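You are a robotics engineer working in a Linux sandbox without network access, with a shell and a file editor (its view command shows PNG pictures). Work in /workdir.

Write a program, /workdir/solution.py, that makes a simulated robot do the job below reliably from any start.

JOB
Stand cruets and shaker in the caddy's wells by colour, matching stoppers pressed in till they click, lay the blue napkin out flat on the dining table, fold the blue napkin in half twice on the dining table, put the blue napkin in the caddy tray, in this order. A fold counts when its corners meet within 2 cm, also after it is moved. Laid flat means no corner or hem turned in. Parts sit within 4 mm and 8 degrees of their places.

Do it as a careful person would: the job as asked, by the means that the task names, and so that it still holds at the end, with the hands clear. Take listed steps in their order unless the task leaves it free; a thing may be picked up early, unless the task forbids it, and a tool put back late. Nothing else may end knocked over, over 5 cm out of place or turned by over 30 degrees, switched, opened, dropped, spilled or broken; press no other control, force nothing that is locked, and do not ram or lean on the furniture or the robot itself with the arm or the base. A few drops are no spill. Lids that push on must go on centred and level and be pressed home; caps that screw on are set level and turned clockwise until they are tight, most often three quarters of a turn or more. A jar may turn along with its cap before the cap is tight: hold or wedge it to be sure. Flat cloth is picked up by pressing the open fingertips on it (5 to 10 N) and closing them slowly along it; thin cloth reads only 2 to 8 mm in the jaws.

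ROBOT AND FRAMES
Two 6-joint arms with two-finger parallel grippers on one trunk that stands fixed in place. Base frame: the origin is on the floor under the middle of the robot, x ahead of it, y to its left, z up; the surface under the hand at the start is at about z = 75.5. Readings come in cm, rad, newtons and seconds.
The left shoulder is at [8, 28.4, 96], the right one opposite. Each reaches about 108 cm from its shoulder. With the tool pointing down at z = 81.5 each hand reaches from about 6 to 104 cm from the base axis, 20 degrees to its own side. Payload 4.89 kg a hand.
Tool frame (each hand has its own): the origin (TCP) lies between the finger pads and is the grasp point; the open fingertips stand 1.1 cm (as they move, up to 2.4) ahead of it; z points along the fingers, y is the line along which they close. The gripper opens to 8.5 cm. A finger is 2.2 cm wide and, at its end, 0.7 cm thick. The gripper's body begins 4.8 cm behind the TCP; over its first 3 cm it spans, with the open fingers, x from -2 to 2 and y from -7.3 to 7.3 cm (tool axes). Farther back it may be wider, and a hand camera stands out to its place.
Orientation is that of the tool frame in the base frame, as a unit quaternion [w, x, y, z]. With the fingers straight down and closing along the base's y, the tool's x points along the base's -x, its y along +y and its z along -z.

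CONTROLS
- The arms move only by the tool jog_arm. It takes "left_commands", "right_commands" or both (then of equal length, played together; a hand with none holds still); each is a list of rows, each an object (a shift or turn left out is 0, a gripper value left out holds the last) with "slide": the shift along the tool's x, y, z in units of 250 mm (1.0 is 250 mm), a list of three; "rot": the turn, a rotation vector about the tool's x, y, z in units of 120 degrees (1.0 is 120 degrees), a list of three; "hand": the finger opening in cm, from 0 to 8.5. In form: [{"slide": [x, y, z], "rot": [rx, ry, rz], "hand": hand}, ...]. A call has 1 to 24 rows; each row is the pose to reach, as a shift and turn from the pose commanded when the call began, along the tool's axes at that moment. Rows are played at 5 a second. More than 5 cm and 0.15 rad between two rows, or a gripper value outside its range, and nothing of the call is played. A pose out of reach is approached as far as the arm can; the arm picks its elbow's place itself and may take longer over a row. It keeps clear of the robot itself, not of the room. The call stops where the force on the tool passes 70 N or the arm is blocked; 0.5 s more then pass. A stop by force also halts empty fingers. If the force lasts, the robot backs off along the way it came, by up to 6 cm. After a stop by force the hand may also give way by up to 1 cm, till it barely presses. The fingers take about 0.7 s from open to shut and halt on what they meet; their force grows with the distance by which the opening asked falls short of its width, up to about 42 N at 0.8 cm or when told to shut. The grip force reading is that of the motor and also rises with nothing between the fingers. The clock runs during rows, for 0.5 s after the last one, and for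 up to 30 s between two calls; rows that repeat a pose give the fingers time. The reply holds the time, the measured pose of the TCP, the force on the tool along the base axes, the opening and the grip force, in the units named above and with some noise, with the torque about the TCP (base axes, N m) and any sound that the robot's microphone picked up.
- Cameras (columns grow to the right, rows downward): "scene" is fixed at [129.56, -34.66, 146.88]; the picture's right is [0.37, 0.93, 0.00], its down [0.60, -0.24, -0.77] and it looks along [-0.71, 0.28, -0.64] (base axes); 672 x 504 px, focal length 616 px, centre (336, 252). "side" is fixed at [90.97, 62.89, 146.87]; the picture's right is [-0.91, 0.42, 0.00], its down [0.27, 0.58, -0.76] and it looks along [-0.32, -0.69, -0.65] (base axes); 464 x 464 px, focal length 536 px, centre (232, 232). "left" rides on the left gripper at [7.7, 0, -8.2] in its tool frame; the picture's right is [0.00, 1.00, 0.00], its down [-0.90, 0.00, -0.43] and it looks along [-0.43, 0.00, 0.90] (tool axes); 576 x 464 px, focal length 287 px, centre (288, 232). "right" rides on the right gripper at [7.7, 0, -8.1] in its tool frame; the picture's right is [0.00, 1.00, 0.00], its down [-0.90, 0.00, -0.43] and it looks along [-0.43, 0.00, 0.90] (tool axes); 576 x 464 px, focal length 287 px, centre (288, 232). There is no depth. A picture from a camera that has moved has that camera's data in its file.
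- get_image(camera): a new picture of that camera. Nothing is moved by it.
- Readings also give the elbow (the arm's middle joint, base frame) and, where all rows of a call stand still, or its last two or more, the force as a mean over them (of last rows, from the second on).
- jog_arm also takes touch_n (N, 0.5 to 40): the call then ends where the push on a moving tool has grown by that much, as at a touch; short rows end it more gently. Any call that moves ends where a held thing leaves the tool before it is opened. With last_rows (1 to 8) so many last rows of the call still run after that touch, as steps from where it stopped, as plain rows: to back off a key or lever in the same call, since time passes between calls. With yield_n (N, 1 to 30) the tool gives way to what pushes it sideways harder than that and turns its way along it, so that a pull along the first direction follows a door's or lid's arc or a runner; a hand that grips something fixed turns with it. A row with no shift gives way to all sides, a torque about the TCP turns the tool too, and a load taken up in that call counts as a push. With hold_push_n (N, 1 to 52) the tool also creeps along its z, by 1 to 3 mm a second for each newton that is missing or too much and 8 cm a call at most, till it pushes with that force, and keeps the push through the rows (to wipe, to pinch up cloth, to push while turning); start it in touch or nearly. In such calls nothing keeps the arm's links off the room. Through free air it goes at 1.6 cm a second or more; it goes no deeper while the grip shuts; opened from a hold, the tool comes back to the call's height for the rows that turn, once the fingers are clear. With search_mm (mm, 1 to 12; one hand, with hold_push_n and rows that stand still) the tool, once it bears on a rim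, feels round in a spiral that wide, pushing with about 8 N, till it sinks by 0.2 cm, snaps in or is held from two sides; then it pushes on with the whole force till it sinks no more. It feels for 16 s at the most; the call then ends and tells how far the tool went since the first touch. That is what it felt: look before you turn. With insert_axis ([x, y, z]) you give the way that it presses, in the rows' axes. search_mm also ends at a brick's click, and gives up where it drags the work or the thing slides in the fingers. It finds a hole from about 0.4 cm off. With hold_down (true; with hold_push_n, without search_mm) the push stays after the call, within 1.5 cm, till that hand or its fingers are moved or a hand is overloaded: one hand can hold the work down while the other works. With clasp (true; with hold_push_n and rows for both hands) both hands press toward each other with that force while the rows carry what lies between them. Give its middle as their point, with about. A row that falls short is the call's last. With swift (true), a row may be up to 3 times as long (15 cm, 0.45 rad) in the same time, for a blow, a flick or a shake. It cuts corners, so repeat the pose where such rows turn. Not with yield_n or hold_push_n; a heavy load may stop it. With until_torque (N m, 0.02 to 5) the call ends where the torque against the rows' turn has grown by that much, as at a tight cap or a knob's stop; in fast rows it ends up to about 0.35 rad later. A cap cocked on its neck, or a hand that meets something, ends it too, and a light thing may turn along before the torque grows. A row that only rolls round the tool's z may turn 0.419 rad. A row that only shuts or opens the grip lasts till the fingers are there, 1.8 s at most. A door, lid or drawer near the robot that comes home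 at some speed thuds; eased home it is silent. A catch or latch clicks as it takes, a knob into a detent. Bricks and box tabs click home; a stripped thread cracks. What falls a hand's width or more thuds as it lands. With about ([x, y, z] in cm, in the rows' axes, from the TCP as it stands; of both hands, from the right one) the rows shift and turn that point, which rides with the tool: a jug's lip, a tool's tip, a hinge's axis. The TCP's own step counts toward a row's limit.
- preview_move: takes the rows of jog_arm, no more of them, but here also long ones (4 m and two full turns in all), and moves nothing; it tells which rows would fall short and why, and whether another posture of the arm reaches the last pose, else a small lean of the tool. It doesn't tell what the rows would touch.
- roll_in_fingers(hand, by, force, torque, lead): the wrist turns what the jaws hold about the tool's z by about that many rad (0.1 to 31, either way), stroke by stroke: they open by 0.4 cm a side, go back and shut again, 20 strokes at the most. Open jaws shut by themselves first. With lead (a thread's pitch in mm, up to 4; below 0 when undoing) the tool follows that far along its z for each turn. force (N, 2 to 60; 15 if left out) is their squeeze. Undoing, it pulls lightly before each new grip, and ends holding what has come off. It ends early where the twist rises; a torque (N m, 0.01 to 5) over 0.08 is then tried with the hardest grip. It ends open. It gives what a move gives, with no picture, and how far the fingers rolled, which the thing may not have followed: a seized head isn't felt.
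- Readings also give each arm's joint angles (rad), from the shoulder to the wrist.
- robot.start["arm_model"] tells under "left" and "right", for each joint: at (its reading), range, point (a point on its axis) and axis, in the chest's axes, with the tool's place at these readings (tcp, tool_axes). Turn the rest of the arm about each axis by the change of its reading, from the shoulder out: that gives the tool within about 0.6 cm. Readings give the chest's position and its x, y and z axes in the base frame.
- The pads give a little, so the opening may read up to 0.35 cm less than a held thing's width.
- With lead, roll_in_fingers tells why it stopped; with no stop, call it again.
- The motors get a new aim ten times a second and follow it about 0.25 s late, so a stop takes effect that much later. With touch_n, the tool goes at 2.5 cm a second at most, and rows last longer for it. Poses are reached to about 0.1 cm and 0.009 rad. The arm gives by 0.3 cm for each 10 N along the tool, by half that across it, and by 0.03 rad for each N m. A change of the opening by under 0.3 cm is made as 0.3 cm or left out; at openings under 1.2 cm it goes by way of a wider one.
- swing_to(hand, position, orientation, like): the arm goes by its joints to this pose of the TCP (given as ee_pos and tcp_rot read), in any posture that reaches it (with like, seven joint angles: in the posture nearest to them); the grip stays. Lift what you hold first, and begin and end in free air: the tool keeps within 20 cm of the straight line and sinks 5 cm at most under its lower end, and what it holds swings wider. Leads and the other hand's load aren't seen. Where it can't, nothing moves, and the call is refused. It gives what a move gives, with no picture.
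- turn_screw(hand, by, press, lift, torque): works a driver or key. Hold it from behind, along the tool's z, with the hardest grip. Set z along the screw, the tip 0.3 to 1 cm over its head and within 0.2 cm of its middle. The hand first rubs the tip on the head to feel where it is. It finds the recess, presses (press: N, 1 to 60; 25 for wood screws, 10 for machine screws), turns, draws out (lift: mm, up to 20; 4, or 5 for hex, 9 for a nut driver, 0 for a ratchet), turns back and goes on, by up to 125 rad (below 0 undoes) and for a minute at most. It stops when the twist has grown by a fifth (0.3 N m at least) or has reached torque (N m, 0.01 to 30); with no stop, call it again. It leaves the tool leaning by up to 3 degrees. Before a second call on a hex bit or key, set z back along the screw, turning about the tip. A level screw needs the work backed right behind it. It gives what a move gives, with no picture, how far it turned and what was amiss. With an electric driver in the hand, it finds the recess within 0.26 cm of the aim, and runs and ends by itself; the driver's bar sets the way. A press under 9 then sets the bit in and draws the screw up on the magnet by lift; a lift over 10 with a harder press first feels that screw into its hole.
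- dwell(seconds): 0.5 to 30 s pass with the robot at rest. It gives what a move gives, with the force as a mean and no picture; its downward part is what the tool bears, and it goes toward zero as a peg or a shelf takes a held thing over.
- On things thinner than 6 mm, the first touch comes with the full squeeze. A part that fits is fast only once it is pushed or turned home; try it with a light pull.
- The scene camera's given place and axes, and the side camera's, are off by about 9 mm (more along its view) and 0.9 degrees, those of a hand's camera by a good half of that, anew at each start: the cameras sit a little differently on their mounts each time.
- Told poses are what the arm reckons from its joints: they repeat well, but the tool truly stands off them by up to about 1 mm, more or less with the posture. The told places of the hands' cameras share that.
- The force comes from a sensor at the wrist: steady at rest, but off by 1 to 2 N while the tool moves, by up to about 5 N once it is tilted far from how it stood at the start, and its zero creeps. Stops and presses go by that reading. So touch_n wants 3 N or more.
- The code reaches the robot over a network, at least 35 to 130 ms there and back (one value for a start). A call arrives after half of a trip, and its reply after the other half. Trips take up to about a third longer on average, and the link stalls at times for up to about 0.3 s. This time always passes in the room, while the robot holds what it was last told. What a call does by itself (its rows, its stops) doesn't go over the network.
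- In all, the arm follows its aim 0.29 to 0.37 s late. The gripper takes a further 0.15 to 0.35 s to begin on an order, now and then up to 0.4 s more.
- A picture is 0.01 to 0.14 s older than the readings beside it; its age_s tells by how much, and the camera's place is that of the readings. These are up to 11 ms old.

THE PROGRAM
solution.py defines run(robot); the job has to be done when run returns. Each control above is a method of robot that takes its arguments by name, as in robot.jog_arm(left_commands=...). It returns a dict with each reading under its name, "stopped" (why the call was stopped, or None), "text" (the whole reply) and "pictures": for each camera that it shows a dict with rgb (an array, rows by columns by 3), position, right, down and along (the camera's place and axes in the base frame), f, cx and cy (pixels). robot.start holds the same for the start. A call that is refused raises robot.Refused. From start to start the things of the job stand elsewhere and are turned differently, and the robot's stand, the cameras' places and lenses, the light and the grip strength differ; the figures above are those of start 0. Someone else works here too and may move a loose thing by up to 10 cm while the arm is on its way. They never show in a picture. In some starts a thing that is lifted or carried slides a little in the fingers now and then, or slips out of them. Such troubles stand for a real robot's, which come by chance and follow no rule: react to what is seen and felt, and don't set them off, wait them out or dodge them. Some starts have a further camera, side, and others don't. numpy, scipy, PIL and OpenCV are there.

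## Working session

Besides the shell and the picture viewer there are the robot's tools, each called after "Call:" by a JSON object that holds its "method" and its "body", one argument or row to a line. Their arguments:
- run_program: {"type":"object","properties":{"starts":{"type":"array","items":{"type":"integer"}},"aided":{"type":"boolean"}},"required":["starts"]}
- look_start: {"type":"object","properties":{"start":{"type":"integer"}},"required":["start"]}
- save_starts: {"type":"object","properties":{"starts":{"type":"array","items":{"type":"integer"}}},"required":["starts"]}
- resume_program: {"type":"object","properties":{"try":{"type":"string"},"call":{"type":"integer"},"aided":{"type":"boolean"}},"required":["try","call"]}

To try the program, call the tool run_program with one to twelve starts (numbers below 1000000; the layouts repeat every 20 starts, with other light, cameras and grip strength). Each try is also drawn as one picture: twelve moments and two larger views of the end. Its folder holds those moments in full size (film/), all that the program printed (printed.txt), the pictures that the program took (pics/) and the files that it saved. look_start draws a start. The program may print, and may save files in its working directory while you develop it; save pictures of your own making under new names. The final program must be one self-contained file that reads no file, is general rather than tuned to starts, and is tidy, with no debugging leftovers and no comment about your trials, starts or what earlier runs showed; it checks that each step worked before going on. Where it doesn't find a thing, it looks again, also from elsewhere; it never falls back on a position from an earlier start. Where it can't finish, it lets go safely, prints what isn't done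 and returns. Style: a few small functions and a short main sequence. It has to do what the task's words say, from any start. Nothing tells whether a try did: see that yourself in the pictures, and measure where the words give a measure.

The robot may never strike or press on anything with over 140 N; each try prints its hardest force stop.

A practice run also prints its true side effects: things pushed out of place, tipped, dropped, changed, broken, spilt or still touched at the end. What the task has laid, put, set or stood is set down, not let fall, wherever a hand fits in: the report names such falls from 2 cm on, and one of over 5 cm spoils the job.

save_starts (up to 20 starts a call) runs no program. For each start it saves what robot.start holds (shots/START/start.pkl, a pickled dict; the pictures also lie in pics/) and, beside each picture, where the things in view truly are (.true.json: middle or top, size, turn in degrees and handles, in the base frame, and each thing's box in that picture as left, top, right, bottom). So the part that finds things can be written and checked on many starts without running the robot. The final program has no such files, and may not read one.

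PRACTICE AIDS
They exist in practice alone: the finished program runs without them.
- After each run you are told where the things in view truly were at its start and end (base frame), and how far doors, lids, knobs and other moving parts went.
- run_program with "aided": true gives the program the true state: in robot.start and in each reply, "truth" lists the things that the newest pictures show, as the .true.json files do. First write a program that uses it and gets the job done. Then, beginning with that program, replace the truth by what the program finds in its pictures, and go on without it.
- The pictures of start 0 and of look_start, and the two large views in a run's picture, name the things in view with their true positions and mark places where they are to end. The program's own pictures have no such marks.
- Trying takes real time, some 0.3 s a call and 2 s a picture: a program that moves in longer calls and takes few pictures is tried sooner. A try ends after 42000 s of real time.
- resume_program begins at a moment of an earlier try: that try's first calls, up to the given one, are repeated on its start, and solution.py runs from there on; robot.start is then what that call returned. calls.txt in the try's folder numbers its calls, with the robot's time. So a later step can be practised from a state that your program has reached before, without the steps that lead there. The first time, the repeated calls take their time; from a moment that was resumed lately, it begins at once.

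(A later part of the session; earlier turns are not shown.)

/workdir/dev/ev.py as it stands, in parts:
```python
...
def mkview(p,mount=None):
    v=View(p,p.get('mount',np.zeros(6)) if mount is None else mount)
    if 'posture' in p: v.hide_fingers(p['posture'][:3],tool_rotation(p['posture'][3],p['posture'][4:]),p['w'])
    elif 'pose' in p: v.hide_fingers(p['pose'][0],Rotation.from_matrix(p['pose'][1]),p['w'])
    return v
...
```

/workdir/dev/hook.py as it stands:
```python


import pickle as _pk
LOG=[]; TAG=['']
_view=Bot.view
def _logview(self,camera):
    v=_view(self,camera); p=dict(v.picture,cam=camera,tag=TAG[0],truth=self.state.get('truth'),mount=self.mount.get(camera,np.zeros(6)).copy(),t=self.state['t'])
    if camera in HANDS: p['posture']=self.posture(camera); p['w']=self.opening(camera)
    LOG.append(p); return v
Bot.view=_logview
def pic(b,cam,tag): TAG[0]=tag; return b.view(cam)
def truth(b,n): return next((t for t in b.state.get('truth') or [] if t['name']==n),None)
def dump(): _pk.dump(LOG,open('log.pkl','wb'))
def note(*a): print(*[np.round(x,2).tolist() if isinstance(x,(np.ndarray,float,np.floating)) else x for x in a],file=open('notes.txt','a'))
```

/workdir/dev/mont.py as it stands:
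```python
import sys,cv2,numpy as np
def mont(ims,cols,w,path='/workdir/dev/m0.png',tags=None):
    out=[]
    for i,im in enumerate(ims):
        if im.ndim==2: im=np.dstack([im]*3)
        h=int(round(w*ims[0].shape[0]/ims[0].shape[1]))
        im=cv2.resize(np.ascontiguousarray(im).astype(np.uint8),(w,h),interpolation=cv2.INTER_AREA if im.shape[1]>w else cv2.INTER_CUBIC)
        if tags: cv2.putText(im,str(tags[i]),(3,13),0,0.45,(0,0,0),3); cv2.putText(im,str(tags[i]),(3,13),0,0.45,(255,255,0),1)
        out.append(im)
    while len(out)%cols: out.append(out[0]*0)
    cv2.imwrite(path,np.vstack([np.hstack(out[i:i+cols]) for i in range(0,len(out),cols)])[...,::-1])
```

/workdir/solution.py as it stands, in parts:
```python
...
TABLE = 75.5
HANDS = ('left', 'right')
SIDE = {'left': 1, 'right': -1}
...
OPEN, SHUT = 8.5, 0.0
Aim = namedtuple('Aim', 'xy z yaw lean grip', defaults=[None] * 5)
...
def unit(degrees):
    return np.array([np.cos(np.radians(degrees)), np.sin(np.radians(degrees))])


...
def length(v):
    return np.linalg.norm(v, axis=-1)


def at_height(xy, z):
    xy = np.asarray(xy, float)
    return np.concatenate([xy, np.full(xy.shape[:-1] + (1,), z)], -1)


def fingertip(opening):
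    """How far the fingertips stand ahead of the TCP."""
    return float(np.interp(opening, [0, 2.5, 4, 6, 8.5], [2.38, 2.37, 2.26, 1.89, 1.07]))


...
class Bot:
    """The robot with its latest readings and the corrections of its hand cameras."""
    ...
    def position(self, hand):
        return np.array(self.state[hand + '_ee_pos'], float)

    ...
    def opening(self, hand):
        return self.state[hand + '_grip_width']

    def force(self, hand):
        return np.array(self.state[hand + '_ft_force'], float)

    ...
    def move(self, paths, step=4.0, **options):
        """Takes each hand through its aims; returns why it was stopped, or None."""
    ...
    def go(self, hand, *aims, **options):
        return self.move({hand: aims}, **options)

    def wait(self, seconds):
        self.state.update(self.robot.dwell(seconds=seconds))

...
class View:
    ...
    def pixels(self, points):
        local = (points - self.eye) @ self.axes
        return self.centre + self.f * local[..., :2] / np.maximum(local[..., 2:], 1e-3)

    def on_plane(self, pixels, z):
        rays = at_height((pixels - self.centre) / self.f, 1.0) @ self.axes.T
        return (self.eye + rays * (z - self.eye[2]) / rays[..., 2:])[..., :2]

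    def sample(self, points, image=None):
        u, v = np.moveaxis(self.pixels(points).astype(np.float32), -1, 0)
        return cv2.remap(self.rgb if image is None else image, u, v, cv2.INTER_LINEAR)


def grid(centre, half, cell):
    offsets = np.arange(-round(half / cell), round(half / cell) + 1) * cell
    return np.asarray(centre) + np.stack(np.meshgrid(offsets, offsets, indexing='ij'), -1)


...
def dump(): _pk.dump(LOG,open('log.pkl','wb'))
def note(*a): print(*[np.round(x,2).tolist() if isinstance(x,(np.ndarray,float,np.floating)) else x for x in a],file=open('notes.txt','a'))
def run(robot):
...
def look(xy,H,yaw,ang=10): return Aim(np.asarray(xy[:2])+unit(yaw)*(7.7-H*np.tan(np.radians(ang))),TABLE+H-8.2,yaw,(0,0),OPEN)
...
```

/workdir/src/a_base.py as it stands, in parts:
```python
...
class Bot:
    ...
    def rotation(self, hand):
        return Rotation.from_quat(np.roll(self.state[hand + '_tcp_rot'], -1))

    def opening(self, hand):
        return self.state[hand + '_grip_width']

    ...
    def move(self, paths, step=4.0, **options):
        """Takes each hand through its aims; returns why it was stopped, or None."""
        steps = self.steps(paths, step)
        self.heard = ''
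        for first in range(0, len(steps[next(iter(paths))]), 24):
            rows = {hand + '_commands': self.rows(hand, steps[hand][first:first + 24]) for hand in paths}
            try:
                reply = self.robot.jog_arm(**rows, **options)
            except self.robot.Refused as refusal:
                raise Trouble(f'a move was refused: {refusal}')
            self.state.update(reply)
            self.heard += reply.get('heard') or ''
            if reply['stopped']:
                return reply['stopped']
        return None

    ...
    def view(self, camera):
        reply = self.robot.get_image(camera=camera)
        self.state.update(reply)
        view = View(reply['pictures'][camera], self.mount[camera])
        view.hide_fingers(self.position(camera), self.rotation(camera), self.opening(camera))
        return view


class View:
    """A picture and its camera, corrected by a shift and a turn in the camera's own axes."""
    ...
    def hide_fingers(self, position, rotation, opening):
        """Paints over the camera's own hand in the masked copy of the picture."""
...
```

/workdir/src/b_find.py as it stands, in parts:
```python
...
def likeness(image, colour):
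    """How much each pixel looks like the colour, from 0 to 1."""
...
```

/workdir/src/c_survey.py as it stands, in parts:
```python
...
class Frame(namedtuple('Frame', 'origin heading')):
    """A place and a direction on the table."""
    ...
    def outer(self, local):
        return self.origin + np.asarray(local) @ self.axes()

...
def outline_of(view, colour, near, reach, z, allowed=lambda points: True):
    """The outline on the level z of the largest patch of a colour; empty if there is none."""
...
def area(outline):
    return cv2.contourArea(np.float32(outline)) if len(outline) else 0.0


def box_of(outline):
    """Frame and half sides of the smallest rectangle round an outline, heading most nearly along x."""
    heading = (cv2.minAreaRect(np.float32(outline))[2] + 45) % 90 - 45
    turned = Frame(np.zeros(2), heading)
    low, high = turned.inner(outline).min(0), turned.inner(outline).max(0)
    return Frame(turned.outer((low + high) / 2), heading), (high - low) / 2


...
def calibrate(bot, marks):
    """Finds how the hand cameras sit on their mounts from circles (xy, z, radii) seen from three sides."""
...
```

```bash
cd /workdir; python - <<'E'
import pickle
d={}
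for s in range(20):
    st=pickle.load(open(f'shots/{s}/start.pkl','rb')); d[s]=[round(x,1) for x in st['left_ee_pos']]
open('dev/ident.py','w').write('IDENT=%r\ndef ident(b): return min(IDENT,key=lambda s:length(b.position("left")-IDENT[s]))\n'%d)
print(d)
E
cat > dev/cl.py <<'E'
def park(hand): return Aim((55,52*SIDE[hand]),100,0,(0,0),OPEN)
def nap(b,tag,cams=('scene',)):
    for c in cams: pic(b,c,tag)
    t=truth(b,'blue napkin')
    if not t: return None
    K=np.array(t['own_corners']); d=lambda i,j: round(float(length(K[i]-K[j])),1)
    note(tag,'t',round(b.state['t']),'open',t['lies_open'],'top',t['top_z'],'AD BC AB DC AC BD',d(0,3),d(1,2),d(0,1),d(2,3),d(0,2),d(1,3),K.tolist(),b.opening('left'),b.opening('right'))
    return K
def quickcal(b):
    T={t['name']:t for t in b.state['truth']}; cd=T['table caddy']; F=Frame(np.array(cd['centre'][:2]),cd['yaw']+90); F=Frame(F.outer([-3.1,0]),F.heading)
    L=[(np.array(t['centre'][:2]),t['foot_top_z'][1],(CRUET if 'cruet' in n else STOPPER).rims) for n,t in T.items() if 'cruet' in n or 'stopper' in n]
    calibrate(b,{'left':L,'right':[(w,RIM,RING) for w in F.outer(WELLS)]}); LOG.clear()
    return F,np.array(T['dining table']['top'][:2])
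def touch_down(b,bites,hover=1.0):
    b.move({h:[Aim(xy,86,yaw,(0,0),w),Aim(z=TABLE+fingertip(w)+hover)] for h,(xy,yaw,w) in bites.items()})
    for h,(xy,yaw,w) in bites.items(): b.go(h,Aim(z=TABLE+fingertip(w)-0.6),step=0.4,touch_n=4)
def pinch(b,bites,F=7,hover=1.0):
    touch_down(b,bites,hover)
    b.move({h:[Aim(grip=g) for g in list(np.linspace(w,1.3,6))+[0,0]] for h,(xy,yaw,w) in bites.items()},hold_push_n=F)
def napkin_box(b,hand,xy,tag,H=36):
    TAG[0]=tag; v=look(b,hand,xy,H); o=outline_of(v,'blue',xy,26,TABLE+0.2); F,h=box_of(o)
    K=nap(b,tag,()); note('   box',F.origin,F.heading,2*h,'fill',area(o)/h.prod()/4)
    return F,h,o
E
cat > dev/e30.py <<'E'
def run(robot):
    b=Bot(robot)
    try: job(b)
    finally: dump()
def job(b):
    s=ident(b); V={0:('bis',3,4.5,0),1:('x',4,6,0),3:('y',5,8,0),4:('bis',4,6,30),5:('x',3,8,30),6:('y',4,4.5,30)}[s]; note(V)
    how,W1,W2,LN=V
    caddy,tb=quickcal(b); e=tb[0]-40; yc=tb[1]+0.5
    b.move({h:[park(h)] for h in HANDS})
    A,B,C,D=nap(b,'start')[:,:2]
    # corner bisectors (inward) and far-edge direction at each corner
    inC,inD=-45,135; edC,edD=0,90
    W=4
    yaw={'bis':(inC+90,inD-90),'x':(edC,edD),'y':(edC+90,edD-90)}[how]
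    ins={'bis':3.0,'x':3.4,'y':3.4}[how]
    pinch(b,{'left':(C+unit(inC)*ins,yaw[0],W),'right':(D+unit(inD)*ins,yaw[1],W)},hover=2.5)
    nap(b,'pinched',('left','right'))
    fin={'bis':(45,-45),'x':(90,-90),'y':(0,0)}[how]
    fin={'bis':(-135+180,45+90-180),'x':(-90,90),'y':(0,0)}[how]
    fin=(yaw[0]-90,yaw[1])
    b.move({'left':[Aim(z=90),Aim((e+14,yc+10),110,fin[0])],'right':[Aim(z=90),Aim((e+14,yc-10),110,fin[1])]},step=2)
    b.wait(0.5); f0=b.force('left')[1]-b.force('right')[1]; half=10
    while half<16:
        half+=0.35; b.move({h:[Aim((e+14,yc+SIDE[h]*half)),Aim(),Aim()] for h in HANDS})
        T=(f0-b.force('left')[1]+b.force('right')[1])/2
        if T>1: break
    note('half',half,T); nap(b,'hang',('side',))
    b.move({h:[Aim((x,yc+SIDE[h]*half),z) for x,z in ((e+5,105),(e+17,92),(e+27,80),(e+31,78.3))] for h in HANDS},step=2)
    b.move({h:[Aim(grip=g) for g in (0,0,2,W,W+1,W+1)] for h in HANDS},hold_push_n=4)
    b.move({h:[Aim(z=90)] for h in HANDS},step=2); b.go('left',park('left'))
    F,h,o=napkin_box(b,'right',np.array([e+18,yc]),'flat')
    pinch(b,{k:(F.outer([0,SIDE[k]*(h[1]-2)]),F.heading+90*SIDE[k],W1) for k in HANDS}); nap(b,'pinch1',('left','right'))
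    L=h[0]; ys={k:b.position(k)[1] for k in HANDS}; x0=e+8; Z=TABLE+2.4
    b.move({k:[Aim((F.origin[0]-2,ys[k]),Z+L+1),Aim((x0,ys[k]),Z+L+1)] for k in HANDS},step=2); nap(b,'hang1',('side','scene'))
    b.move({k:[Aim((x0+dx,ys[k]),Z+dz,lean=(ln,0)) for dx,dz,ln in ((7,L*.7,0),(13,L*.3,LN/2),(17,0.8,LN))] for k in HANDS},step=2); nap(b,'down1',('side',))
    b.move({k:[Aim(grip=2.5),Aim(),Aim(z=88,lean=(0,0))] for k in HANDS},step=2); b.go('left',park('left'))
    F,h,o=napkin_box(b,'right',np.array([e+18,yc]),'half')
    pinch(b,{'right':(F.origin,F.heading,W2)}); nap(b,'pinch2',('right',))
    L=h[1]; x,y=F.origin
    b.go('right',Aim(z=Z+L+1),Aim((x,y-8)),step=2); nap(b,'hang2',('side','scene'))
    b.go('right',*[Aim((x,y-8+dx),Z+dz,lean=(0,ln)) for dx,dz,ln in ((7,L*.7,0),(13,L*.3,LN/2),(17,1.0,LN))],step=2); nap(b,'down2',('scene',))
    b.go('right',Aim(grip=3),Aim(),Aim(z=88,lean=(0,0)),step=2)
    F,h,o=napkin_box(b,'right',np.array([x,y]),'quarter',28); nap(b,'quarter',('scene',))
E
cat > dev/mk.sh <<'E'
cd /workdir; cat src/[a-y]_*.py dev/hook.py dev/ident.py "${@}" > solution.py; python -m py_compile solution.py
E
cat > dev/sh.py <<'E'
from ev import *
# usage: sh.py run tags(comma; tag or cam:tag) width [half]
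run,tags,w=sys.argv[1],sys.argv[2].split(','),int(sys.argv[3]); half=float(sys.argv[4]) if len(sys.argv)>4 else 20
ims=[];T=[]
fs=sorted(sum((glob.glob(f'/workdir/runs/{r}*/log.pkl') for r in run.split(',')),[]),key=lambda f:int(f.split('start')[1].split('/')[0]))
for f in fs:
    L=pickle.load(open(f,'rb'))
    for tg in tags:
        k=-1
        if '#' in tg: tg,k=tg.split('#'); k=int(k)
        P=[p for p in L if tg in(p['tag'],p['cam']+':'+p['tag'])]
        if not P or k>=len(P): ims.append(np.zeros((300,300,3))); T.append(''); continue
        p=P[k]; v=mkview(p); t=next((t for t in p['truth'] or [] if t['name']=='blue napkin'),None)
        if t: c=np.array(t['centre'])
        else:
            m=likeness(v.masked,'blue')>.5; c=at_height(v.on_plane(np.median(np.argwhere(m),0)[::-1],76),76) if m.any() else np.array([65,0,76])
        if p['cam'] in HANDS and p['posture'][2]>88: im=v.sample(at_height(grid(c[:2],half,half/200)[::-1,::-1],75.8))
        elif p['cam'] in HANDS: im=v.rgb[:,56:520]
        else: im=cv2.getRectSubPix(v.rgb,(int(2*half*v.f/length(c-v.eye)),)*2,tuple(map(float,v.pixels(c))))
        ims.append(im); T.append(f.split('start')[1].split('/')[0]+' '+tg)
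ims[0]=cv2.resize(ims[0],(300,300))
mont(ims,len(tags) if len(tags)>3 else len(tags)*(8//len(tags) if len(tags)>1 else 6),w,tags=T)
E
sh dev/mk.sh dev/cl.py dev/e30.py
```

```text
{0: [59.5, 36.4, 103.4], 1: [69.6, 33.8, 103.7], 2: [61.4, 28.1, 105.0], 3: [62.8, 31.6, 108.0], 4: [59.9, 23.0, 106.7], 5: [51.6, 21.9, 109.6], 6: [56.0, 25.1, 107.4], 7: [55.0, 32.7, 100.2], 8: [52.5, 19.6, 108.6], 9: [53.1, 17.9, 107.7], 10: [61.6, 27.5, 107.4], 11: [57.6, 34.2, 104.5], 12: [67.2, 43.9, 101.2], 13: [59.4, 21.0, 101.2], 14: [66.1, 32.3, 108.9], 15: [52.2, 20.3, 100.3], 16: [64.9, 29.6, 103.5], 17: [54.7, 32.8, 109.3], 18: [51.3, 36.8, 102.7], 19: [64.9, 39.8, 108.7]}
```

Call:
{"method": "run_program", "body": {
  "starts": [0,1,3,4,5,6],
  "aided": true
}}

```text
start 0: the program crashed; ended at 19 s after 12 calls; force stops 0; side effects: none; picture: runs/021_start0/film.png
truly, at the start (base frame, cm): table caddy middle [66.0, -36.0, 77.0], turned -90.0 degrees; soy cruet middle [63.3, 21.5, 80.0], turned -90.0 degrees; vinegar cruet middle [70.8, 30.5, 80.0], turned -90.0 degrees; chili cruet middle [70.8, 21.5, 80.0], turned -90.0 degrees; sesame shaker middle [63.3, 30.5, 79.2], turned -90.0 degrees; black stopper middle [55.8, 31.6, 77.0], turned -90.0 degrees; white stopper middle [55.8, 20.6, 77.0], turned -90.0 degrees; red stopper middle [55.8, 26.1, 77.0], turned -90.0 degrees; blue napkin middle [66.5, -2.9, 77.4], its own corners [[57.6, -9.1, 75.7], [60.0, -0.1, 75.6], [64.3, 11.3, 77.3], [77.2, -8.7, 75.6]], 33% lying open; dining table top [85.0, -5.0, 75.5], turned 90.0 degrees; caddy tray top [62.9, -36.0, 76.1], turned -90.0 degrees; yellow drying tray middle [62.8, 26.0, 76.0], turned -90.0 degrees
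truly, at the end (base frame, cm): table caddy middle [66.0, -36.0, 77.0], turned -90.0 degrees; soy cruet middle [63.3, 21.5, 80.0], turned -90.0 degrees; vinegar cruet middle [70.8, 30.5, 80.0], turned -90.0 degrees; chili cruet middle [70.8, 21.5, 80.0], turned -90.0 degrees; sesame shaker middle [63.3, 30.5, 79.2], turned -90.0 degrees; black stopper middle [55.8, 31.6, 77.0], turned -90.0 degrees; white stopper middle [55.8, 20.6, 77.0], turned -90.0 degrees; red stopper middle [55.8, 26.1, 77.0], turned -90.0 degrees; blue napkin middle [66.5, -2.9, 77.4], its own corners [[57.6, -9.1, 75.7], [60.0, -0.1, 75.6], [64.3, 11.3, 77.3], [77.2, -8.7, 75.6]], 33% lying open; dining table top [85.0, -5.0, 75.5], turned 90.0 degrees; caddy tray top [62.9, -36.0, 76.1], turned -90.0 degrees; yellow drying tray middle [62.8, 26.0, 76.0], turned -90.0 degrees
Traceback (most recent call last):
  File "solution.py", line 466, in run
    try: job(b)
         ~~~^^^
  File "solution.py", line 473, in job
    A,B,C,D=nap(b,'start')[:,:2]
            ~~~^^^^^^^^^^^
  File "solution.py", line 443, in nap
    for c in cams: pic(b,c,tag)
                   ~~~^^^^^^^^^
  File "solution.py", line 435, in pic
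    def pic(b,cam,tag): TAG[0]=tag; return b.view(cam)
                                           ~~~~~~^^^^^
  File "solution.py", line 431, in _logview
    v=_view(self,camera); p=dict(v.picture,cam=camera,tag=TAG[0],truth=self.state.get('truth'),mount=self.mount.get(camera,np.zeros(6)).copy(),t=self.state['t'])
  File "solution.py", line 129, in view
    view = View(reply['pictures'][camera], self.mount[camera])
                                           ~~~~~~~~~~^^^^^^^^
KeyError: 'scene'

start 1: the program crashed; ended at 18 s after 12 calls; force stops 0; side effects: none; picture: runs/021_start1/film.png
truly, at the start (base frame, cm): table caddy middle [66.2, -32.2, 77.0], turned -87.0 degrees; soy cruet middle [66.9, 27.5, 80.0], turned -94.0 degrees; vinegar cruet middle [75.1, 35.9, 80.0], turned -94.0 degrees; chili cruet middle [74.4, 26.9, 80.0], turned -94.0 degrees; sesame shaker middle [67.6, 36.5, 79.2], turned -94.0 degrees; black stopper middle [60.2, 38.0, 77.0], turned -94.0 degrees; white stopper middle [59.4, 27.0, 77.0], turned -94.0 degrees; red stopper middle [59.8, 32.5, 77.0], turned -94.0 degrees; blue napkin middle [66.5, 2.1, 77.4], its own corners [[57.6, -4.1, 75.7], [60.0, 4.9, 75.6], [64.3, 16.3, 77.3], [77.2, -3.7, 75.6]], 33% lying open; dining table top [85.0, 0.0, 75.5], turned 90.0 degrees; caddy tray top [63.1, -32.3, 76.1], turned -87.0 degrees; yellow drying tray middle [66.8, 32.0, 76.0], turned -94.0 degrees
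truly, at the end (base frame, cm): table caddy middle [66.2, -32.2, 77.0], turned -87.0 degrees; soy cruet middle [66.9, 27.5, 80.0], turned -94.0 degrees; vinegar cruet middle [75.1, 35.9, 80.0], turned -94.0 degrees; chili cruet middle [74.4, 26.9, 80.0], turned -94.0 degrees; sesame shaker middle [67.6, 36.5, 79.2], turned -94.0 degrees; black stopper middle [60.2, 38.0, 77.0], turned -94.0 degrees; white stopper middle [59.4, 27.0, 77.0], turned -94.0 degrees; red stopper middle [59.8, 32.5, 77.0], turned -94.0 degrees; blue napkin middle [66.5, 2.1, 77.4], its own corners [[57.6, -4.1, 75.7], [60.0, 4.9, 75.6], [64.3, 16.3, 77.3], [77.2, -3.7, 75.6]], 33% lying open; dining table top [85.0, 0.0, 75.5], turned 90.0 degrees; caddy tray top [63.1, -32.3, 76.1], turned -87.0 degrees; yellow drying tray middle [66.8, 32.0, 76.0], turned -94.0 degrees
Traceback (most recent call last):
  File "solution.py", line 466, in run
    try: job(b)
         ~~~^^^
  File "solution.py", line 473, in job
    A,B,C,D=nap(b,'start')[:,:2]
            ~~~^^^^^^^^^^^
  File "solution.py", line 443, in nap
    for c in cams: pic(b,c,tag)
                   ~~~^^^^^^^^^
  File "solution.py", line 435, in pic
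    def pic(b,cam,tag): TAG[0]=tag; return b.view(cam)
                                           ~~~~~~^^^^^
  File "solution.py", line 431, in _logview
    v=_view(self,camera); p=dict(v.picture,cam=camera,tag=TAG[0],truth=self.state.get('truth'),mount=self.mount.get(camera,np.zeros(6)).copy(),t=self.state['t'])
  File "solution.py", line 129, in view
    view = View(reply['pictures'][camera], self.mount[camera])
                                           ~~~~~~~~~~^^^^^^^^
KeyError: 'scene'

start 3: the program crashed; ended at 19 s after 12 calls; force stops 0; side effects: none; picture: runs/021_start3/film.png
truly, at the start (base frame, cm): table caddy middle [65.7, -36.7, 77.0], turned -91.0 degrees; soy cruet middle [63.9, 22.6, 80.0], turned -102.0 degrees; vinegar cruet middle [73.2, 29.8, 80.0], turned -102.0 degrees; chili cruet middle [71.3, 21.0, 80.0], turned -102.0 degrees; sesame shaker middle [65.8, 31.4, 79.2], turned -102.0 degrees; black stopper middle [58.7, 34.0, 77.0], turned -102.0 degrees; white stopper middle [56.4, 23.2, 77.0], turned -102.0 degrees; red stopper middle [57.6, 28.6, 77.0], turned -102.0 degrees; blue napkin middle [66.5, -2.9, 77.4], its own corners [[57.6, -9.1, 75.7], [60.0, -0.1, 75.6], [64.3, 11.3, 77.3], [77.2, -8.7, 75.6]], 33% lying open; dining table top [85.0, -5.0, 75.5], turned 90.0 degrees; caddy tray top [62.6, -36.6, 76.1], turned -91.0 degrees; yellow drying tray middle [64.4, 27.1, 76.0], turned -102.0 degrees
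truly, at the end (base frame, cm): table caddy middle [65.7, -36.7, 77.0], turned -91.0 degrees; soy cruet middle [63.9, 22.6, 80.0], turned -102.0 degrees; vinegar cruet middle [73.2, 29.8, 80.0], turned -102.0 degrees; chili cruet middle [71.3, 21.0, 80.0], turned -102.0 degrees; sesame shaker middle [65.8, 31.4, 79.2], turned -102.0 degrees; black stopper middle [58.7, 34.0, 77.0], turned -102.0 degrees; white stopper middle [56.4, 23.2, 77.0], turned -102.0 degrees; red stopper middle [57.6, 28.6, 77.0], turned -102.0 degrees; blue napkin middle [66.5, -2.9, 77.4], its own corners [[57.6, -9.1, 75.7], [60.0, -0.1, 75.6], [64.3, 11.3, 77.3], [77.2, -8.7, 75.6]], 33% lying open; dining table top [85.0, -5.0, 75.5], turned 90.0 degrees; caddy tray top [62.6, -36.6, 76.1], turned -91.0 degrees; yellow drying tray middle [64.4, 27.1, 76.0], turned -102.0 degrees
Traceback (most recent call last):
  File "solution.py", line 466, in run
    try: job(b)
         ~~~^^^
  File "solution.py", line 473, in job
    A,B,C,D=nap(b,'start')[:,:2]
            ~~~^^^^^^^^^^^
  File "solution.py", line 443, in nap
    for c in cams: pic(b,c,tag)
                   ~~~^^^^^^^^^
  File "solution.py", line 435, in pic
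    def pic(b,cam,tag): TAG[0]=tag; return b.view(cam)
                                           ~~~~~~^^^^^
  File "solution.py", line 431, in _logview
    v=_view(self,camera); p=dict(v.picture,cam=camera,tag=TAG[0],truth=self.state.get('truth'),mount=self.mount.get(camera,np.zeros(6)).copy(),t=self.state['t'])
  File "solution.py", line 129, in view
    view = View(reply['pictures'][camera], self.mount[camera])
                                           ~~~~~~~~~~^^^^^^^^
KeyError: 'scene'

start 4: the program crashed; ended at 19 s after 12 calls; force stops 0; side effects: none; picture: runs/021_start4/film.png
truly, at the start (base frame, cm): table caddy middle [65.8, -36.9, 77.0], turned -92.0 degrees; soy cruet middle [65.0, 22.8, 80.0], turned -93.0 degrees; vinegar cruet middle [72.9, 31.5, 80.0], turned -93.0 degrees; chili cruet middle [72.5, 22.5, 80.0], turned -93.0 degrees; sesame shaker middle [65.4, 31.8, 79.2], turned -93.0 degrees; black stopper middle [57.9, 33.2, 77.0], turned -93.0 degrees; white stopper middle [57.4, 22.2, 77.0], turned -93.0 degrees; red stopper middle [57.7, 27.7, 77.0], turned -93.0 degrees; blue napkin middle [66.5, -2.9, 77.4], its own corners [[57.6, -9.1, 75.7], [60.0, -0.1, 75.6], [64.3, 11.3, 77.3], [77.2, -8.7, 75.6]], 33% lying open; dining table top [85.0, -5.0, 75.5], turned 90.0 degrees; caddy tray top [62.7, -36.8, 76.1], turned -92.0 degrees; yellow drying tray middle [64.7, 27.4, 76.0], turned -93.0 degrees
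truly, at the end (base frame, cm): table caddy middle [65.8, -36.9, 77.0], turned -92.0 degrees; soy cruet middle [65.0, 22.8, 80.0], turned -93.0 degrees; vinegar cruet middle [72.9, 31.5, 80.0], turned -93.0 degrees; chili cruet middle [72.5, 22.5, 80.0], turned -93.0 degrees; sesame shaker middle [65.4, 31.8, 79.2], turned -93.0 degrees; black stopper middle [57.9, 33.2, 77.0], turned -93.0 degrees; white stopper middle [57.4, 22.2, 77.0], turned -93.0 degrees; red stopper middle [57.7, 27.7, 77.0], turned -93.0 degrees; blue napkin middle [66.5, -2.9, 77.4], its own corners [[57.6, -9.1, 75.7], [60.0, -0.1, 75.6], [64.3, 11.3, 77.3], [77.2, -8.7, 75.6]], 33% lying open; dining table top [85.0, -5.0, 75.5], turned 90.0 degrees; caddy tray top [62.7, -36.8, 76.1], turned -92.0 degrees; yellow drying tray middle [64.7, 27.4, 76.0], turned -93.0 degrees
Traceback (most recent call last):
  File "solution.py", line 466, in run
    try: job(b)
         ~~~^^^
  File "solution.py", line 473, in job
    A,B,C,D=nap(b,'start')[:,:2]
            ~~~^^^^^^^^^^^
  File "solution.py", line 443, in nap
    for c in cams: pic(b,c,tag)
                   ~~~^^^^^^^^^
  File "solution.py", line 435, in pic
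    def pic(b,cam,tag): TAG[0]=tag; return b.view(cam)
                                           ~~~~~~^^^^^
  File "solution.py", line 431, in _logview
    v=_view(self,camera); p=dict(v.picture,cam=camera,tag=TAG[0],truth=self.state.get('truth'),mount=self.mount.get(camera,np.zeros(6)).copy(),t=self.state['t'])
  File "solution.py", line 129, in view
    view = View(reply['pictures'][camera], self.mount[camera])
                                           ~~~~~~~~~~^^^^^^^^
KeyError: 'scene'

start 5: the program crashed; ended at 19 s after 12 calls; force stops 0; side effects: none; picture: runs/021_start5/film.png
truly, at the start (base frame, cm): table caddy middle [64.9, -42.2, 77.0], turned -93.0 degrees; soy cruet middle [63.0, 17.6, 80.0], turned -96.0 degrees; vinegar cruet middle [71.4, 25.8, 80.0], turned -96.0 degrees; chili cruet middle [70.5, 16.9, 80.0], turned -96.0 degrees; sesame shaker middle [63.9, 26.6, 79.2], turned -96.0 degrees; black stopper middle [56.5, 28.3, 77.0], turned -96.0 degrees; white stopper middle [55.4, 17.4, 77.0], turned -96.0 degrees; red stopper middle [56.0, 22.9, 77.0], turned -96.0 degrees; blue napkin middle [66.5, -7.9, 77.4], its own corners [[57.6, -14.1, 75.7], [60.0, -5.1, 75.6], [64.3, 6.3, 77.3], [77.2, -13.7, 75.6]], 33% lying open; dining table top [85.0, -10.0, 75.5], turned 90.0 degrees; caddy tray top [61.8, -42.1, 76.1], turned -93.0 degrees; yellow drying tray middle [62.9, 22.2, 76.0], turned -96.0 degrees
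truly, at the end (base frame, cm): table caddy middle [64.9, -42.2, 77.0], turned -93.0 degrees; soy cruet middle [63.0, 17.6, 80.0], turned -96.0 degrees; vinegar cruet middle [71.4, 25.8, 80.0], turned -96.0 degrees; chili cruet middle [70.5, 16.9, 80.0], turned -96.0 degrees; sesame shaker middle [63.9, 26.6, 79.2], turned -96.0 degrees; black stopper middle [56.5, 28.3, 77.0], turned -96.0 degrees; white stopper middle [55.4, 17.4, 77.0], turned -96.0 degrees; red stopper middle [56.0, 22.9, 77.0], turned -96.0 degrees; blue napkin middle [66.5, -7.9, 77.4], its own corners [[57.6, -14.1, 75.7], [60.0, -5.1, 75.6], [64.3, 6.3, 77.3], [77.2, -13.7, 75.6]], 33% lying open; dining table top [85.0, -10.0, 75.5], turned 90.0 degrees; caddy tray top [61.8, -42.1, 76.1], turned -93.0 degrees; yellow drying tray middle [62.9, 22.2, 76.0], turned -96.0 degrees
Traceback (most recent call last):
  File "solution.py", line 466, in run
    try: job(b)
         ~~~^^^
  File "solution.py", line 473, in job
    A,B,C,D=nap(b,'start')[:,:2]
            ~~~^^^^^^^^^^^
  File "solution.py", line 443, in nap
    for c in cams: pic(b,c,tag)
                   ~~~^^^^^^^^^
  File "solution.py", line 435, in pic
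    def pic(b,cam,tag): TAG[0]=tag; return b.view(cam)
                                           ~~~~~~^^^^^
  File "solution.py", line 431, in _logview
    v=_view(self,camera); p=dict(v.picture,cam=camera,tag=TAG[0],truth=self.state.get('truth'),mount=self.mount.get(camera,np.zeros(6)).copy(),t=self.state['t'])
  File "solution.py", line 129, in view
    view = View(reply['pictures'][camera], self.mount[camera])
                                           ~~~~~~~~~~^^^^^^^^
KeyError: 'scene'

start 6: the program crashed; ended at 18 s after 12 calls; force stops 0; side effects: none; picture: runs/021_start6/film.png
truly, at the start (base frame, cm): table caddy middle [65.4, -36.8, 77.0], turned -88.0 degrees; soy cruet middle [66.0, 21.6, 80.0], turned -77.0 degrees; vinegar cruet middle [71.4, 32.0, 80.0], turned -77.0 degrees; chili cruet middle [73.4, 23.2, 80.0], turned -77.0 degrees; sesame shaker middle [64.1, 30.3, 79.2], turned -77.0 degrees; black stopper middle [56.5, 29.7, 77.0], turned -77.0 degrees; white stopper middle [58.9, 18.9, 77.0], turned -77.0 degrees; red stopper middle [57.7, 24.3, 77.0], turned -77.0 degrees; blue napkin middle [66.5, -2.9, 77.4], its own corners [[57.6, -9.1, 75.7], [60.0, -0.1, 75.6], [64.3, 11.3, 77.3], [77.2, -8.7, 75.6]], 33% lying open; dining table top [85.0, -5.0, 75.5], turned 90.0 degrees; caddy tray top [62.3, -36.9, 76.1], turned -88.0 degrees; yellow drying tray middle [64.6, 25.8, 76.0], turned -77.0 degrees
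truly, at the end (base frame, cm): table caddy middle [65.4, -36.8, 77.0], turned -88.0 degrees; soy cruet middle [66.0, 21.6, 80.0], turned -77.0 degrees; vinegar cruet middle [71.4, 32.0, 80.0], turned -77.0 degrees; chili cruet middle [73.4, 23.2, 80.0], turned -77.0 degrees; sesame shaker middle [64.1, 30.3, 79.2], turned -77.0 degrees; black stopper middle [56.5, 29.7, 77.0], turned -77.0 degrees; white stopper middle [58.9, 18.9, 77.0], turned -77.0 degrees; red stopper middle [57.7, 24.3, 77.0], turned -77.0 degrees; blue napkin middle [66.5, -2.9, 77.4], its own corners [[57.6, -9.1, 75.7], [60.0, -0.1, 75.6], [64.3, 11.3, 77.3], [77.2, -8.7, 75.6]], 33% lying open; dining table top [85.0, -5.0, 75.5], turned 90.0 degrees; caddy tray top [62.3, -36.9, 76.1], turned -88.0 degrees; yellow drying tray middle [64.6, 25.8, 76.0], turned -77.0 degrees
Traceback (most recent call last):
  File "solution.py", line 466, in run
    try: job(b)
         ~~~^^^
  File "solution.py", line 473, in job
    A,B,C,D=nap(b,'start')[:,:2]
            ~~~^^^^^^^^^^^
  File "solution.py", line 443, in nap
    for c in cams: pic(b,c,tag)
                   ~~~^^^^^^^^^
  File "solution.py", line 435, in pic
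    def pic(b,cam,tag): TAG[0]=tag; return b.view(cam)
                                           ~~~~~~^^^^^
  File "solution.py", line 431, in _logview
    v=_view(self,camera); p=dict(v.picture,cam=camera,tag=TAG[0],truth=self.state.get('truth'),mount=self.mount.get(camera,np.zeros(6)).copy(),t=self.state['t'])
  File "solution.py", line 129, in view
    view = View(reply['pictures'][camera], self.mount[camera])
                                           ~~~~~~~~~~^^^^^^^^
KeyError: 'scene'
```

```bash
cd /workdir; python - <<'E'
s=open('src/a_base.py').read()
s=s.replace("""        view = View(reply['pictures'][camera], self.mount[camera])
        view.hide_fingers(self.position(camera), self.rotation(camera), self.opening(camera))
""","""        view = View(reply['pictures'][camera], self.mount.get(camera, np.zeros(6)))
        if camera in HANDS:
            view.hide_fingers(self.position(camera), self.rotation(camera), self.opening(camera))
""")
open('src/a_base.py','w').write(s)
E
cat > dev/mock.py <<'E'
# smoke test: kinematic robot, pictures are the start's scene picture warped over the table plane
import sys,pickle,json,glob,runpy,os,numpy as np,cv2
from scipy.spatial.transform import Rotation as R
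S=int(sys.argv[1]) if len(sys.argv)>1 else 0
st=pickle.load(open(f'/workdir/shots/{S}/start.pkl','rb')); T=json.load(open(glob.glob(f'/workdir/shots/{S}/pics/*scene.true.json')[0])); T=T if isinstance(T,list) else T['things']
class Robot:
    class Refused(Exception): pass
    def __init__(s): s.start=dict(st,truth=T); s.s={k:v for k,v in s.start.items() if k!='pictures'}; s.n=0
    def rep(s,**k): s.n+=1; s.s['t']+=1; assert s.n<4000; return dict(s.s,**{'stopped':None,'text':'','heard':None,**k})
    def pose(s,h): return np.array(s.s[h+'_ee_pos']),R.from_quat(np.roll(s.s[h+'_tcp_rot'],-1))
    def jog_arm(s,**k):
        for h in('left','right'):
            rows=k.get(h+'_commands')
            if rows is None: continue
            assert 1<=len(rows)<=24; p,r=s.pose(h); lp,lr=p,r; json.dumps(rows)
            for w in rows:
                q=p+r.apply(np.array(w['slide'])*25); u=r*R.from_rotvec(np.radians(120)*np.array(w['rot']))
                if np.linalg.norm(q-lp)>5 or (lr.inv()*u).magnitude()>.15: raise s.Refused('row too long')
                lp,lr=q,u
                if 'hand' in w: assert 0<=w['hand']<=8.5; s.s[h+'_grip_width']=max(w['hand'],.3)
            s.s[h+'_ee_pos']=lp.tolist(); s.s[h+'_tcp_rot']=np.roll(lr.as_quat(),1).tolist()
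        return s.rep()
    def dwell(s,seconds): assert .5<=seconds<=30; return s.rep()
    def preview_move(s,**k): return s.rep()
    def get_image(s,camera):
        if camera in('scene','side'): return s.rep(pictures={camera:st['pictures'][camera]})
        p,r=s.pose(camera); c=dict(position=p+r.apply([7.7,0,-8.2]),right=r.apply([0,1,0]),down=r.apply([-.9026,0,-.4305]),along=r.apply([-.4305,0,.9026]),f=287,cx=288,cy=232)
        u,v=np.meshgrid(np.arange(576)-287.5,np.arange(464)-231.5); d=c['along']+(u[...,None]*c['right']+v[...,None]*c['down'])/287
        X=c['position']+d*(78-c['position'][2])/d[...,2:]; q=st['pictures']['scene']; D=X-q['position']; z=D@q['along']
        c['rgb']=cv2.remap(q['rgb'],np.float32(q['cx']+q['f']*(D@q['right'])/z),np.float32(q['cy']+q['f']*(D@q['down'])/z),1,borderValue=(120,65,35))
        return s.rep(pictures={camera:c})
os.makedirs('/tmp/mock',exist_ok=True); os.chdir('/tmp/mock'); open('notes.txt','w')
r=Robot(); runpy.run_path('/workdir/solution.py')['run'](r); print('mock ok',r.n,'calls')
E
sh dev/mk.sh dev/cl.py dev/e30.py; python dev/mock.py; cut -c1-150 /tmp/mock/notes.txt | head -5
```

```text
mock ok 74 calls
('bis', 3, 4.5, 0)
start t 12 open 0.33 top 81.7 AD BC AB DC AC BD 19.6 12.3 9.3 23.9 21.5 19.2 [[57.6, -9.1, 75.7], [60.0, -0.1, 75.6], [64.3, 11.3, 77.3], [77.2, -8.7,
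pinched t 18 open 0.33 top 81.7 AD BC AB DC AC BD 19.6 12.3 9.3 23.9 21.5 19.2 [[57.6, -9.1, 75.7], [60.0, -0.1, 75.6], [64.3, 11.3, 77.3], [77.2, -8.
half 16.3 0.0
hang t 39 open 0.33 top 81.7 AD BC AB DC AC BD 19.6 12.3 9.3 23.9 21.5 19.2 [[57.6, -9.1, 75.7], [60.0, -0.1, 75.6], [64.3, 11.3, 77.3], [77.2, -8.7, 
```

```bash
cd /workdir; sed -i "s/'y':(edC+90,edD-90)/'y':(edC-80,edD-90)/" dev/e30.py; sh dev/mk.sh dev/cl.py dev/e30.py; python dev/mock.py 3
```

```text
mock ok 74 calls
```

Call:
{"method": "run_program", "body": {
  "starts": [0,1,3,4],
  "aided": true
}}

```text
start 0: the program ran to its end; ended at 121 s after 63 calls; force stops 0; side effects: none; picture: runs/022_start0/film.png
truly, at the start (base frame, cm): table caddy middle [66.0, -36.0, 77.0], turned -90.0 degrees; soy cruet middle [63.3, 21.5, 80.0], turned -90.0 degrees; vinegar cruet middle [70.8, 30.5, 80.0], turned -90.0 degrees; chili cruet middle [70.8, 21.5, 80.0], turned -90.0 degrees; sesame shaker middle [63.3, 30.5, 79.2], turned -90.0 degrees; black stopper middle [55.8, 31.6, 77.0], turned -90.0 degrees; white stopper middle [55.8, 20.6, 77.0], turned -90.0 degrees; red stopper middle [55.8, 26.1, 77.0], turned -90.0 degrees; blue napkin middle [66.5, -2.9, 77.4], its own corners [[57.6, -9.1, 75.7], [60.0, -0.1, 75.6], [64.3, 11.3, 77.3], [77.2, -8.7, 75.6]], 33% lying open; dining table top [85.0, -5.0, 75.5], turned 90.0 degrees; caddy tray top [62.9, -36.0, 76.1], turned -90.0 degrees; yellow drying tray middle [62.8, 26.0, 76.0], turned -90.0 degrees
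truly, at the end (base frame, cm): table caddy middle [66.0, -36.0, 77.0], turned -90.0 degrees; soy cruet middle [63.3, 21.5, 80.0], turned -90.0 degrees; vinegar cruet middle [70.8, 30.5, 80.0], turned -90.0 degrees; chili cruet middle [70.8, 21.5, 80.0], turned -90.0 degrees; sesame shaker middle [63.3, 30.5, 79.2], turned -90.0 degrees; black stopper middle [55.8, 31.6, 77.0], turned -90.0 degrees; white stopper middle [55.8, 20.6, 77.0], turned -90.0 degrees; red stopper middle [55.8, 26.1, 77.0], turned -90.0 degrees; blue napkin middle [64.8, -1.1, 76.3], its own corners [[56.8, -8.4, 76.7], [58.7, -6.0, 75.6], [59.1, -7.0, 75.5], [59.1, -8.4, 76.7]], 25% lying open; dining table top [85.0, -5.0, 75.5], turned 90.0 degrees; caddy tray top [62.9, -36.0, 76.1], turned -90.0 degrees; yellow drying tray middle [62.8, 26.0, 76.0], turned -90.0 degrees

start 1: the program ran to its end; ended at 140 s after 74 calls; force stops 0; side effects: none; picture: runs/022_start1/film.png
truly, at the start (base frame, cm): table caddy middle [66.2, -32.2, 77.0], turned -87.0 degrees; soy cruet middle [66.9, 27.5, 80.0], turned -94.0 degrees; vinegar cruet middle [75.1, 35.9, 80.0], turned -94.0 degrees; chili cruet middle [74.4, 26.9, 80.0], turned -94.0 degrees; sesame shaker middle [67.6, 36.5, 79.2], turned -94.0 degrees; black stopper middle [60.2, 38.0, 77.0], turned -94.0 degrees; white stopper middle [59.4, 27.0, 77.0], turned -94.0 degrees; red stopper middle [59.8, 32.5, 77.0], turned -94.0 degrees; blue napkin middle [66.5, 2.1, 77.4], its own corners [[57.6, -4.1, 75.7], [60.0, 4.9, 75.6], [64.3, 16.3, 77.3], [77.2, -3.7, 75.6]], 33% lying open; dining table top [85.0, 0.0, 75.5], turned 90.0 degrees; caddy tray top [63.1, -32.3, 76.1], turned -87.0 degrees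; yellow drying tray middle [66.8, 32.0, 76.0], turned -94.0 degrees
truly, at the end (base frame, cm): table caddy middle [67.1, -31.2, 77.0], turned -87.0 degrees; soy cruet middle [66.9, 27.5, 80.0], turned -94.0 degrees; vinegar cruet middle [75.1, 35.9, 80.0], turned -94.0 degrees; chili cruet middle [74.4, 26.9, 80.0], turned -94.0 degrees; sesame shaker middle [67.6, 36.5, 79.2], turned -94.0 degrees; black stopper middle [60.2, 38.0, 77.0], turned -94.0 degrees; white stopper middle [59.4, 27.0, 77.0], turned -94.0 degrees; red stopper middle [59.8, 32.5, 77.0], turned -94.0 degrees; blue napkin middle [64.8, -3.6, 76.7], its own corners [[60.6, 1.7, 77.5], [56.0, -6.3, 77.6], [54.3, -7.3, 75.6], [72.5, -12.3, 75.7]], 30% lying open; dining table top [85.0, 0.0, 75.5], turned 90.0 degrees; caddy tray top [64.0, -31.4, 76.1], turned -87.0 degrees; yellow drying tray middle [66.8, 32.0, 76.0], turned -94.0 degrees

start 3: the program ran to its end; ended at 115 s after 57 calls; force stops 0; side effects: none; picture: runs/022_start3/film.png
truly, at the start (base frame, cm): table caddy middle [65.7, -36.7, 77.0], turned -91.0 degrees; soy cruet middle [63.9, 22.6, 80.0], turned -102.0 degrees; vinegar cruet middle [73.2, 29.8, 80.0], turned -102.0 degrees; chili cruet middle [71.3, 21.0, 80.0], turned -102.0 degrees; sesame shaker middle [65.8, 31.4, 79.2], turned -102.0 degrees; black stopper middle [58.7, 34.0, 77.0], turned -102.0 degrees; white stopper middle [56.4, 23.2, 77.0], turned -102.0 degrees; red stopper middle [57.6, 28.6, 77.0], turned -102.0 degrees; blue napkin middle [66.5, -2.9, 77.4], its own corners [[57.6, -9.1, 75.7], [60.0, -0.1, 75.6], [64.3, 11.3, 77.3], [77.2, -8.7, 75.6]], 33% lying open; dining table top [85.0, -5.0, 75.5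], turned 90.0 degrees; caddy tray top [62.6, -36.6, 76.1], turned -91.0 degrees; yellow drying tray middle [64.4, 27.1, 76.0], turned -102.0 degrees
truly, at the end (base frame, cm): table caddy middle [65.7, -36.7, 77.0], turned -91.0 degrees; soy cruet middle [63.9, 22.6, 80.0], turned -102.0 degrees; vinegar cruet middle [73.2, 29.8, 80.0], turned -102.0 degrees; chili cruet middle [71.3, 21.0, 80.0], turned -102.0 degrees; sesame shaker middle [65.8, 31.4, 79.2], turned -102.0 degrees; black stopper middle [58.7, 34.0, 77.0], turned -102.0 degrees; white stopper middle [56.4, 23.2, 77.0], turned -102.0 degrees; red stopper middle [57.6, 28.6, 77.0], turned -102.0 degrees; blue napkin middle [64.2, 0.5, 76.6], its own corners [[57.5, -7.1, 75.6], [61.3, 1.2, 75.6], [59.3, -5.5, 75.6], [57.9, -6.5, 75.6]], 23% lying open; dining table top [85.0, -5.0, 75.5], turned 90.0 degrees; caddy tray top [62.6, -36.6, 76.1], turned -91.0 degrees; yellow drying tray middle [64.4, 27.1, 76.0], turned -102.0 degrees

start 4: the program ran to its end; ended at 129 s after 63 calls; force stops 0; side effects: none; picture: runs/022_start4/film.png
truly, at the start (base frame, cm): table caddy middle [65.8, -36.9, 77.0], turned -92.0 degrees; soy cruet middle [65.0, 22.8, 80.0], turned -93.0 degrees; vinegar cruet middle [72.9, 31.5, 80.0], turned -93.0 degrees; chili cruet middle [72.5, 22.5, 80.0], turned -93.0 degrees; sesame shaker middle [65.4, 31.8, 79.2], turned -93.0 degrees; black stopper middle [57.9, 33.2, 77.0], turned -93.0 degrees; white stopper middle [57.4, 22.2, 77.0], turned -93.0 degrees; red stopper middle [57.7, 27.7, 77.0], turned -93.0 degrees; blue napkin middle [66.5, -2.9, 77.4], its own corners [[57.6, -9.1, 75.7], [60.0, -0.1, 75.6], [64.3, 11.3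, 77.3], [77.2, -8.7, 75.6]], 33% lying open; dining table top [85.0, -5.0, 75.5], turned 90.0 degrees; caddy tray top [62.7, -36.8, 76.1], turned -92.0 degrees; yellow drying tray middle [64.7, 27.4, 76.0], turned -93.0 degrees
truly, at the end (base frame, cm): table caddy middle [65.8, -36.9, 77.0], turned -92.0 degrees; soy cruet middle [65.0, 22.8, 80.0], turned -93.0 degrees; vinegar cruet middle [72.9, 31.5, 80.0], turned -93.0 degrees; chili cruet middle [72.5, 22.5, 80.0], turned -93.0 degrees; sesame shaker middle [65.4, 31.8, 79.2], turned -93.0 degrees; black stopper middle [57.9, 33.2, 77.0], turned -93.0 degrees; white stopper middle [57.4, 22.2, 77.0], turned -93.0 degrees; red stopper middle [57.7, 27.7, 77.0], turned -93.0 degrees; blue napkin middle [62.2, -3.5, 76.5], its own corners [[55.1, -10.0, 75.6], [56.7, -8.6, 75.5], [56.5, -13.1, 75.6], [56.4, -10.2, 75.7]], 25% lying open; dining table top [85.0, -5.0, 75.5], turned 90.0 degrees; caddy tray top [62.7, -36.8, 76.1], turned -92.0 degrees; yellow drying tray middle [64.7, 27.4, 76.0], turned -93.0 degrees
```

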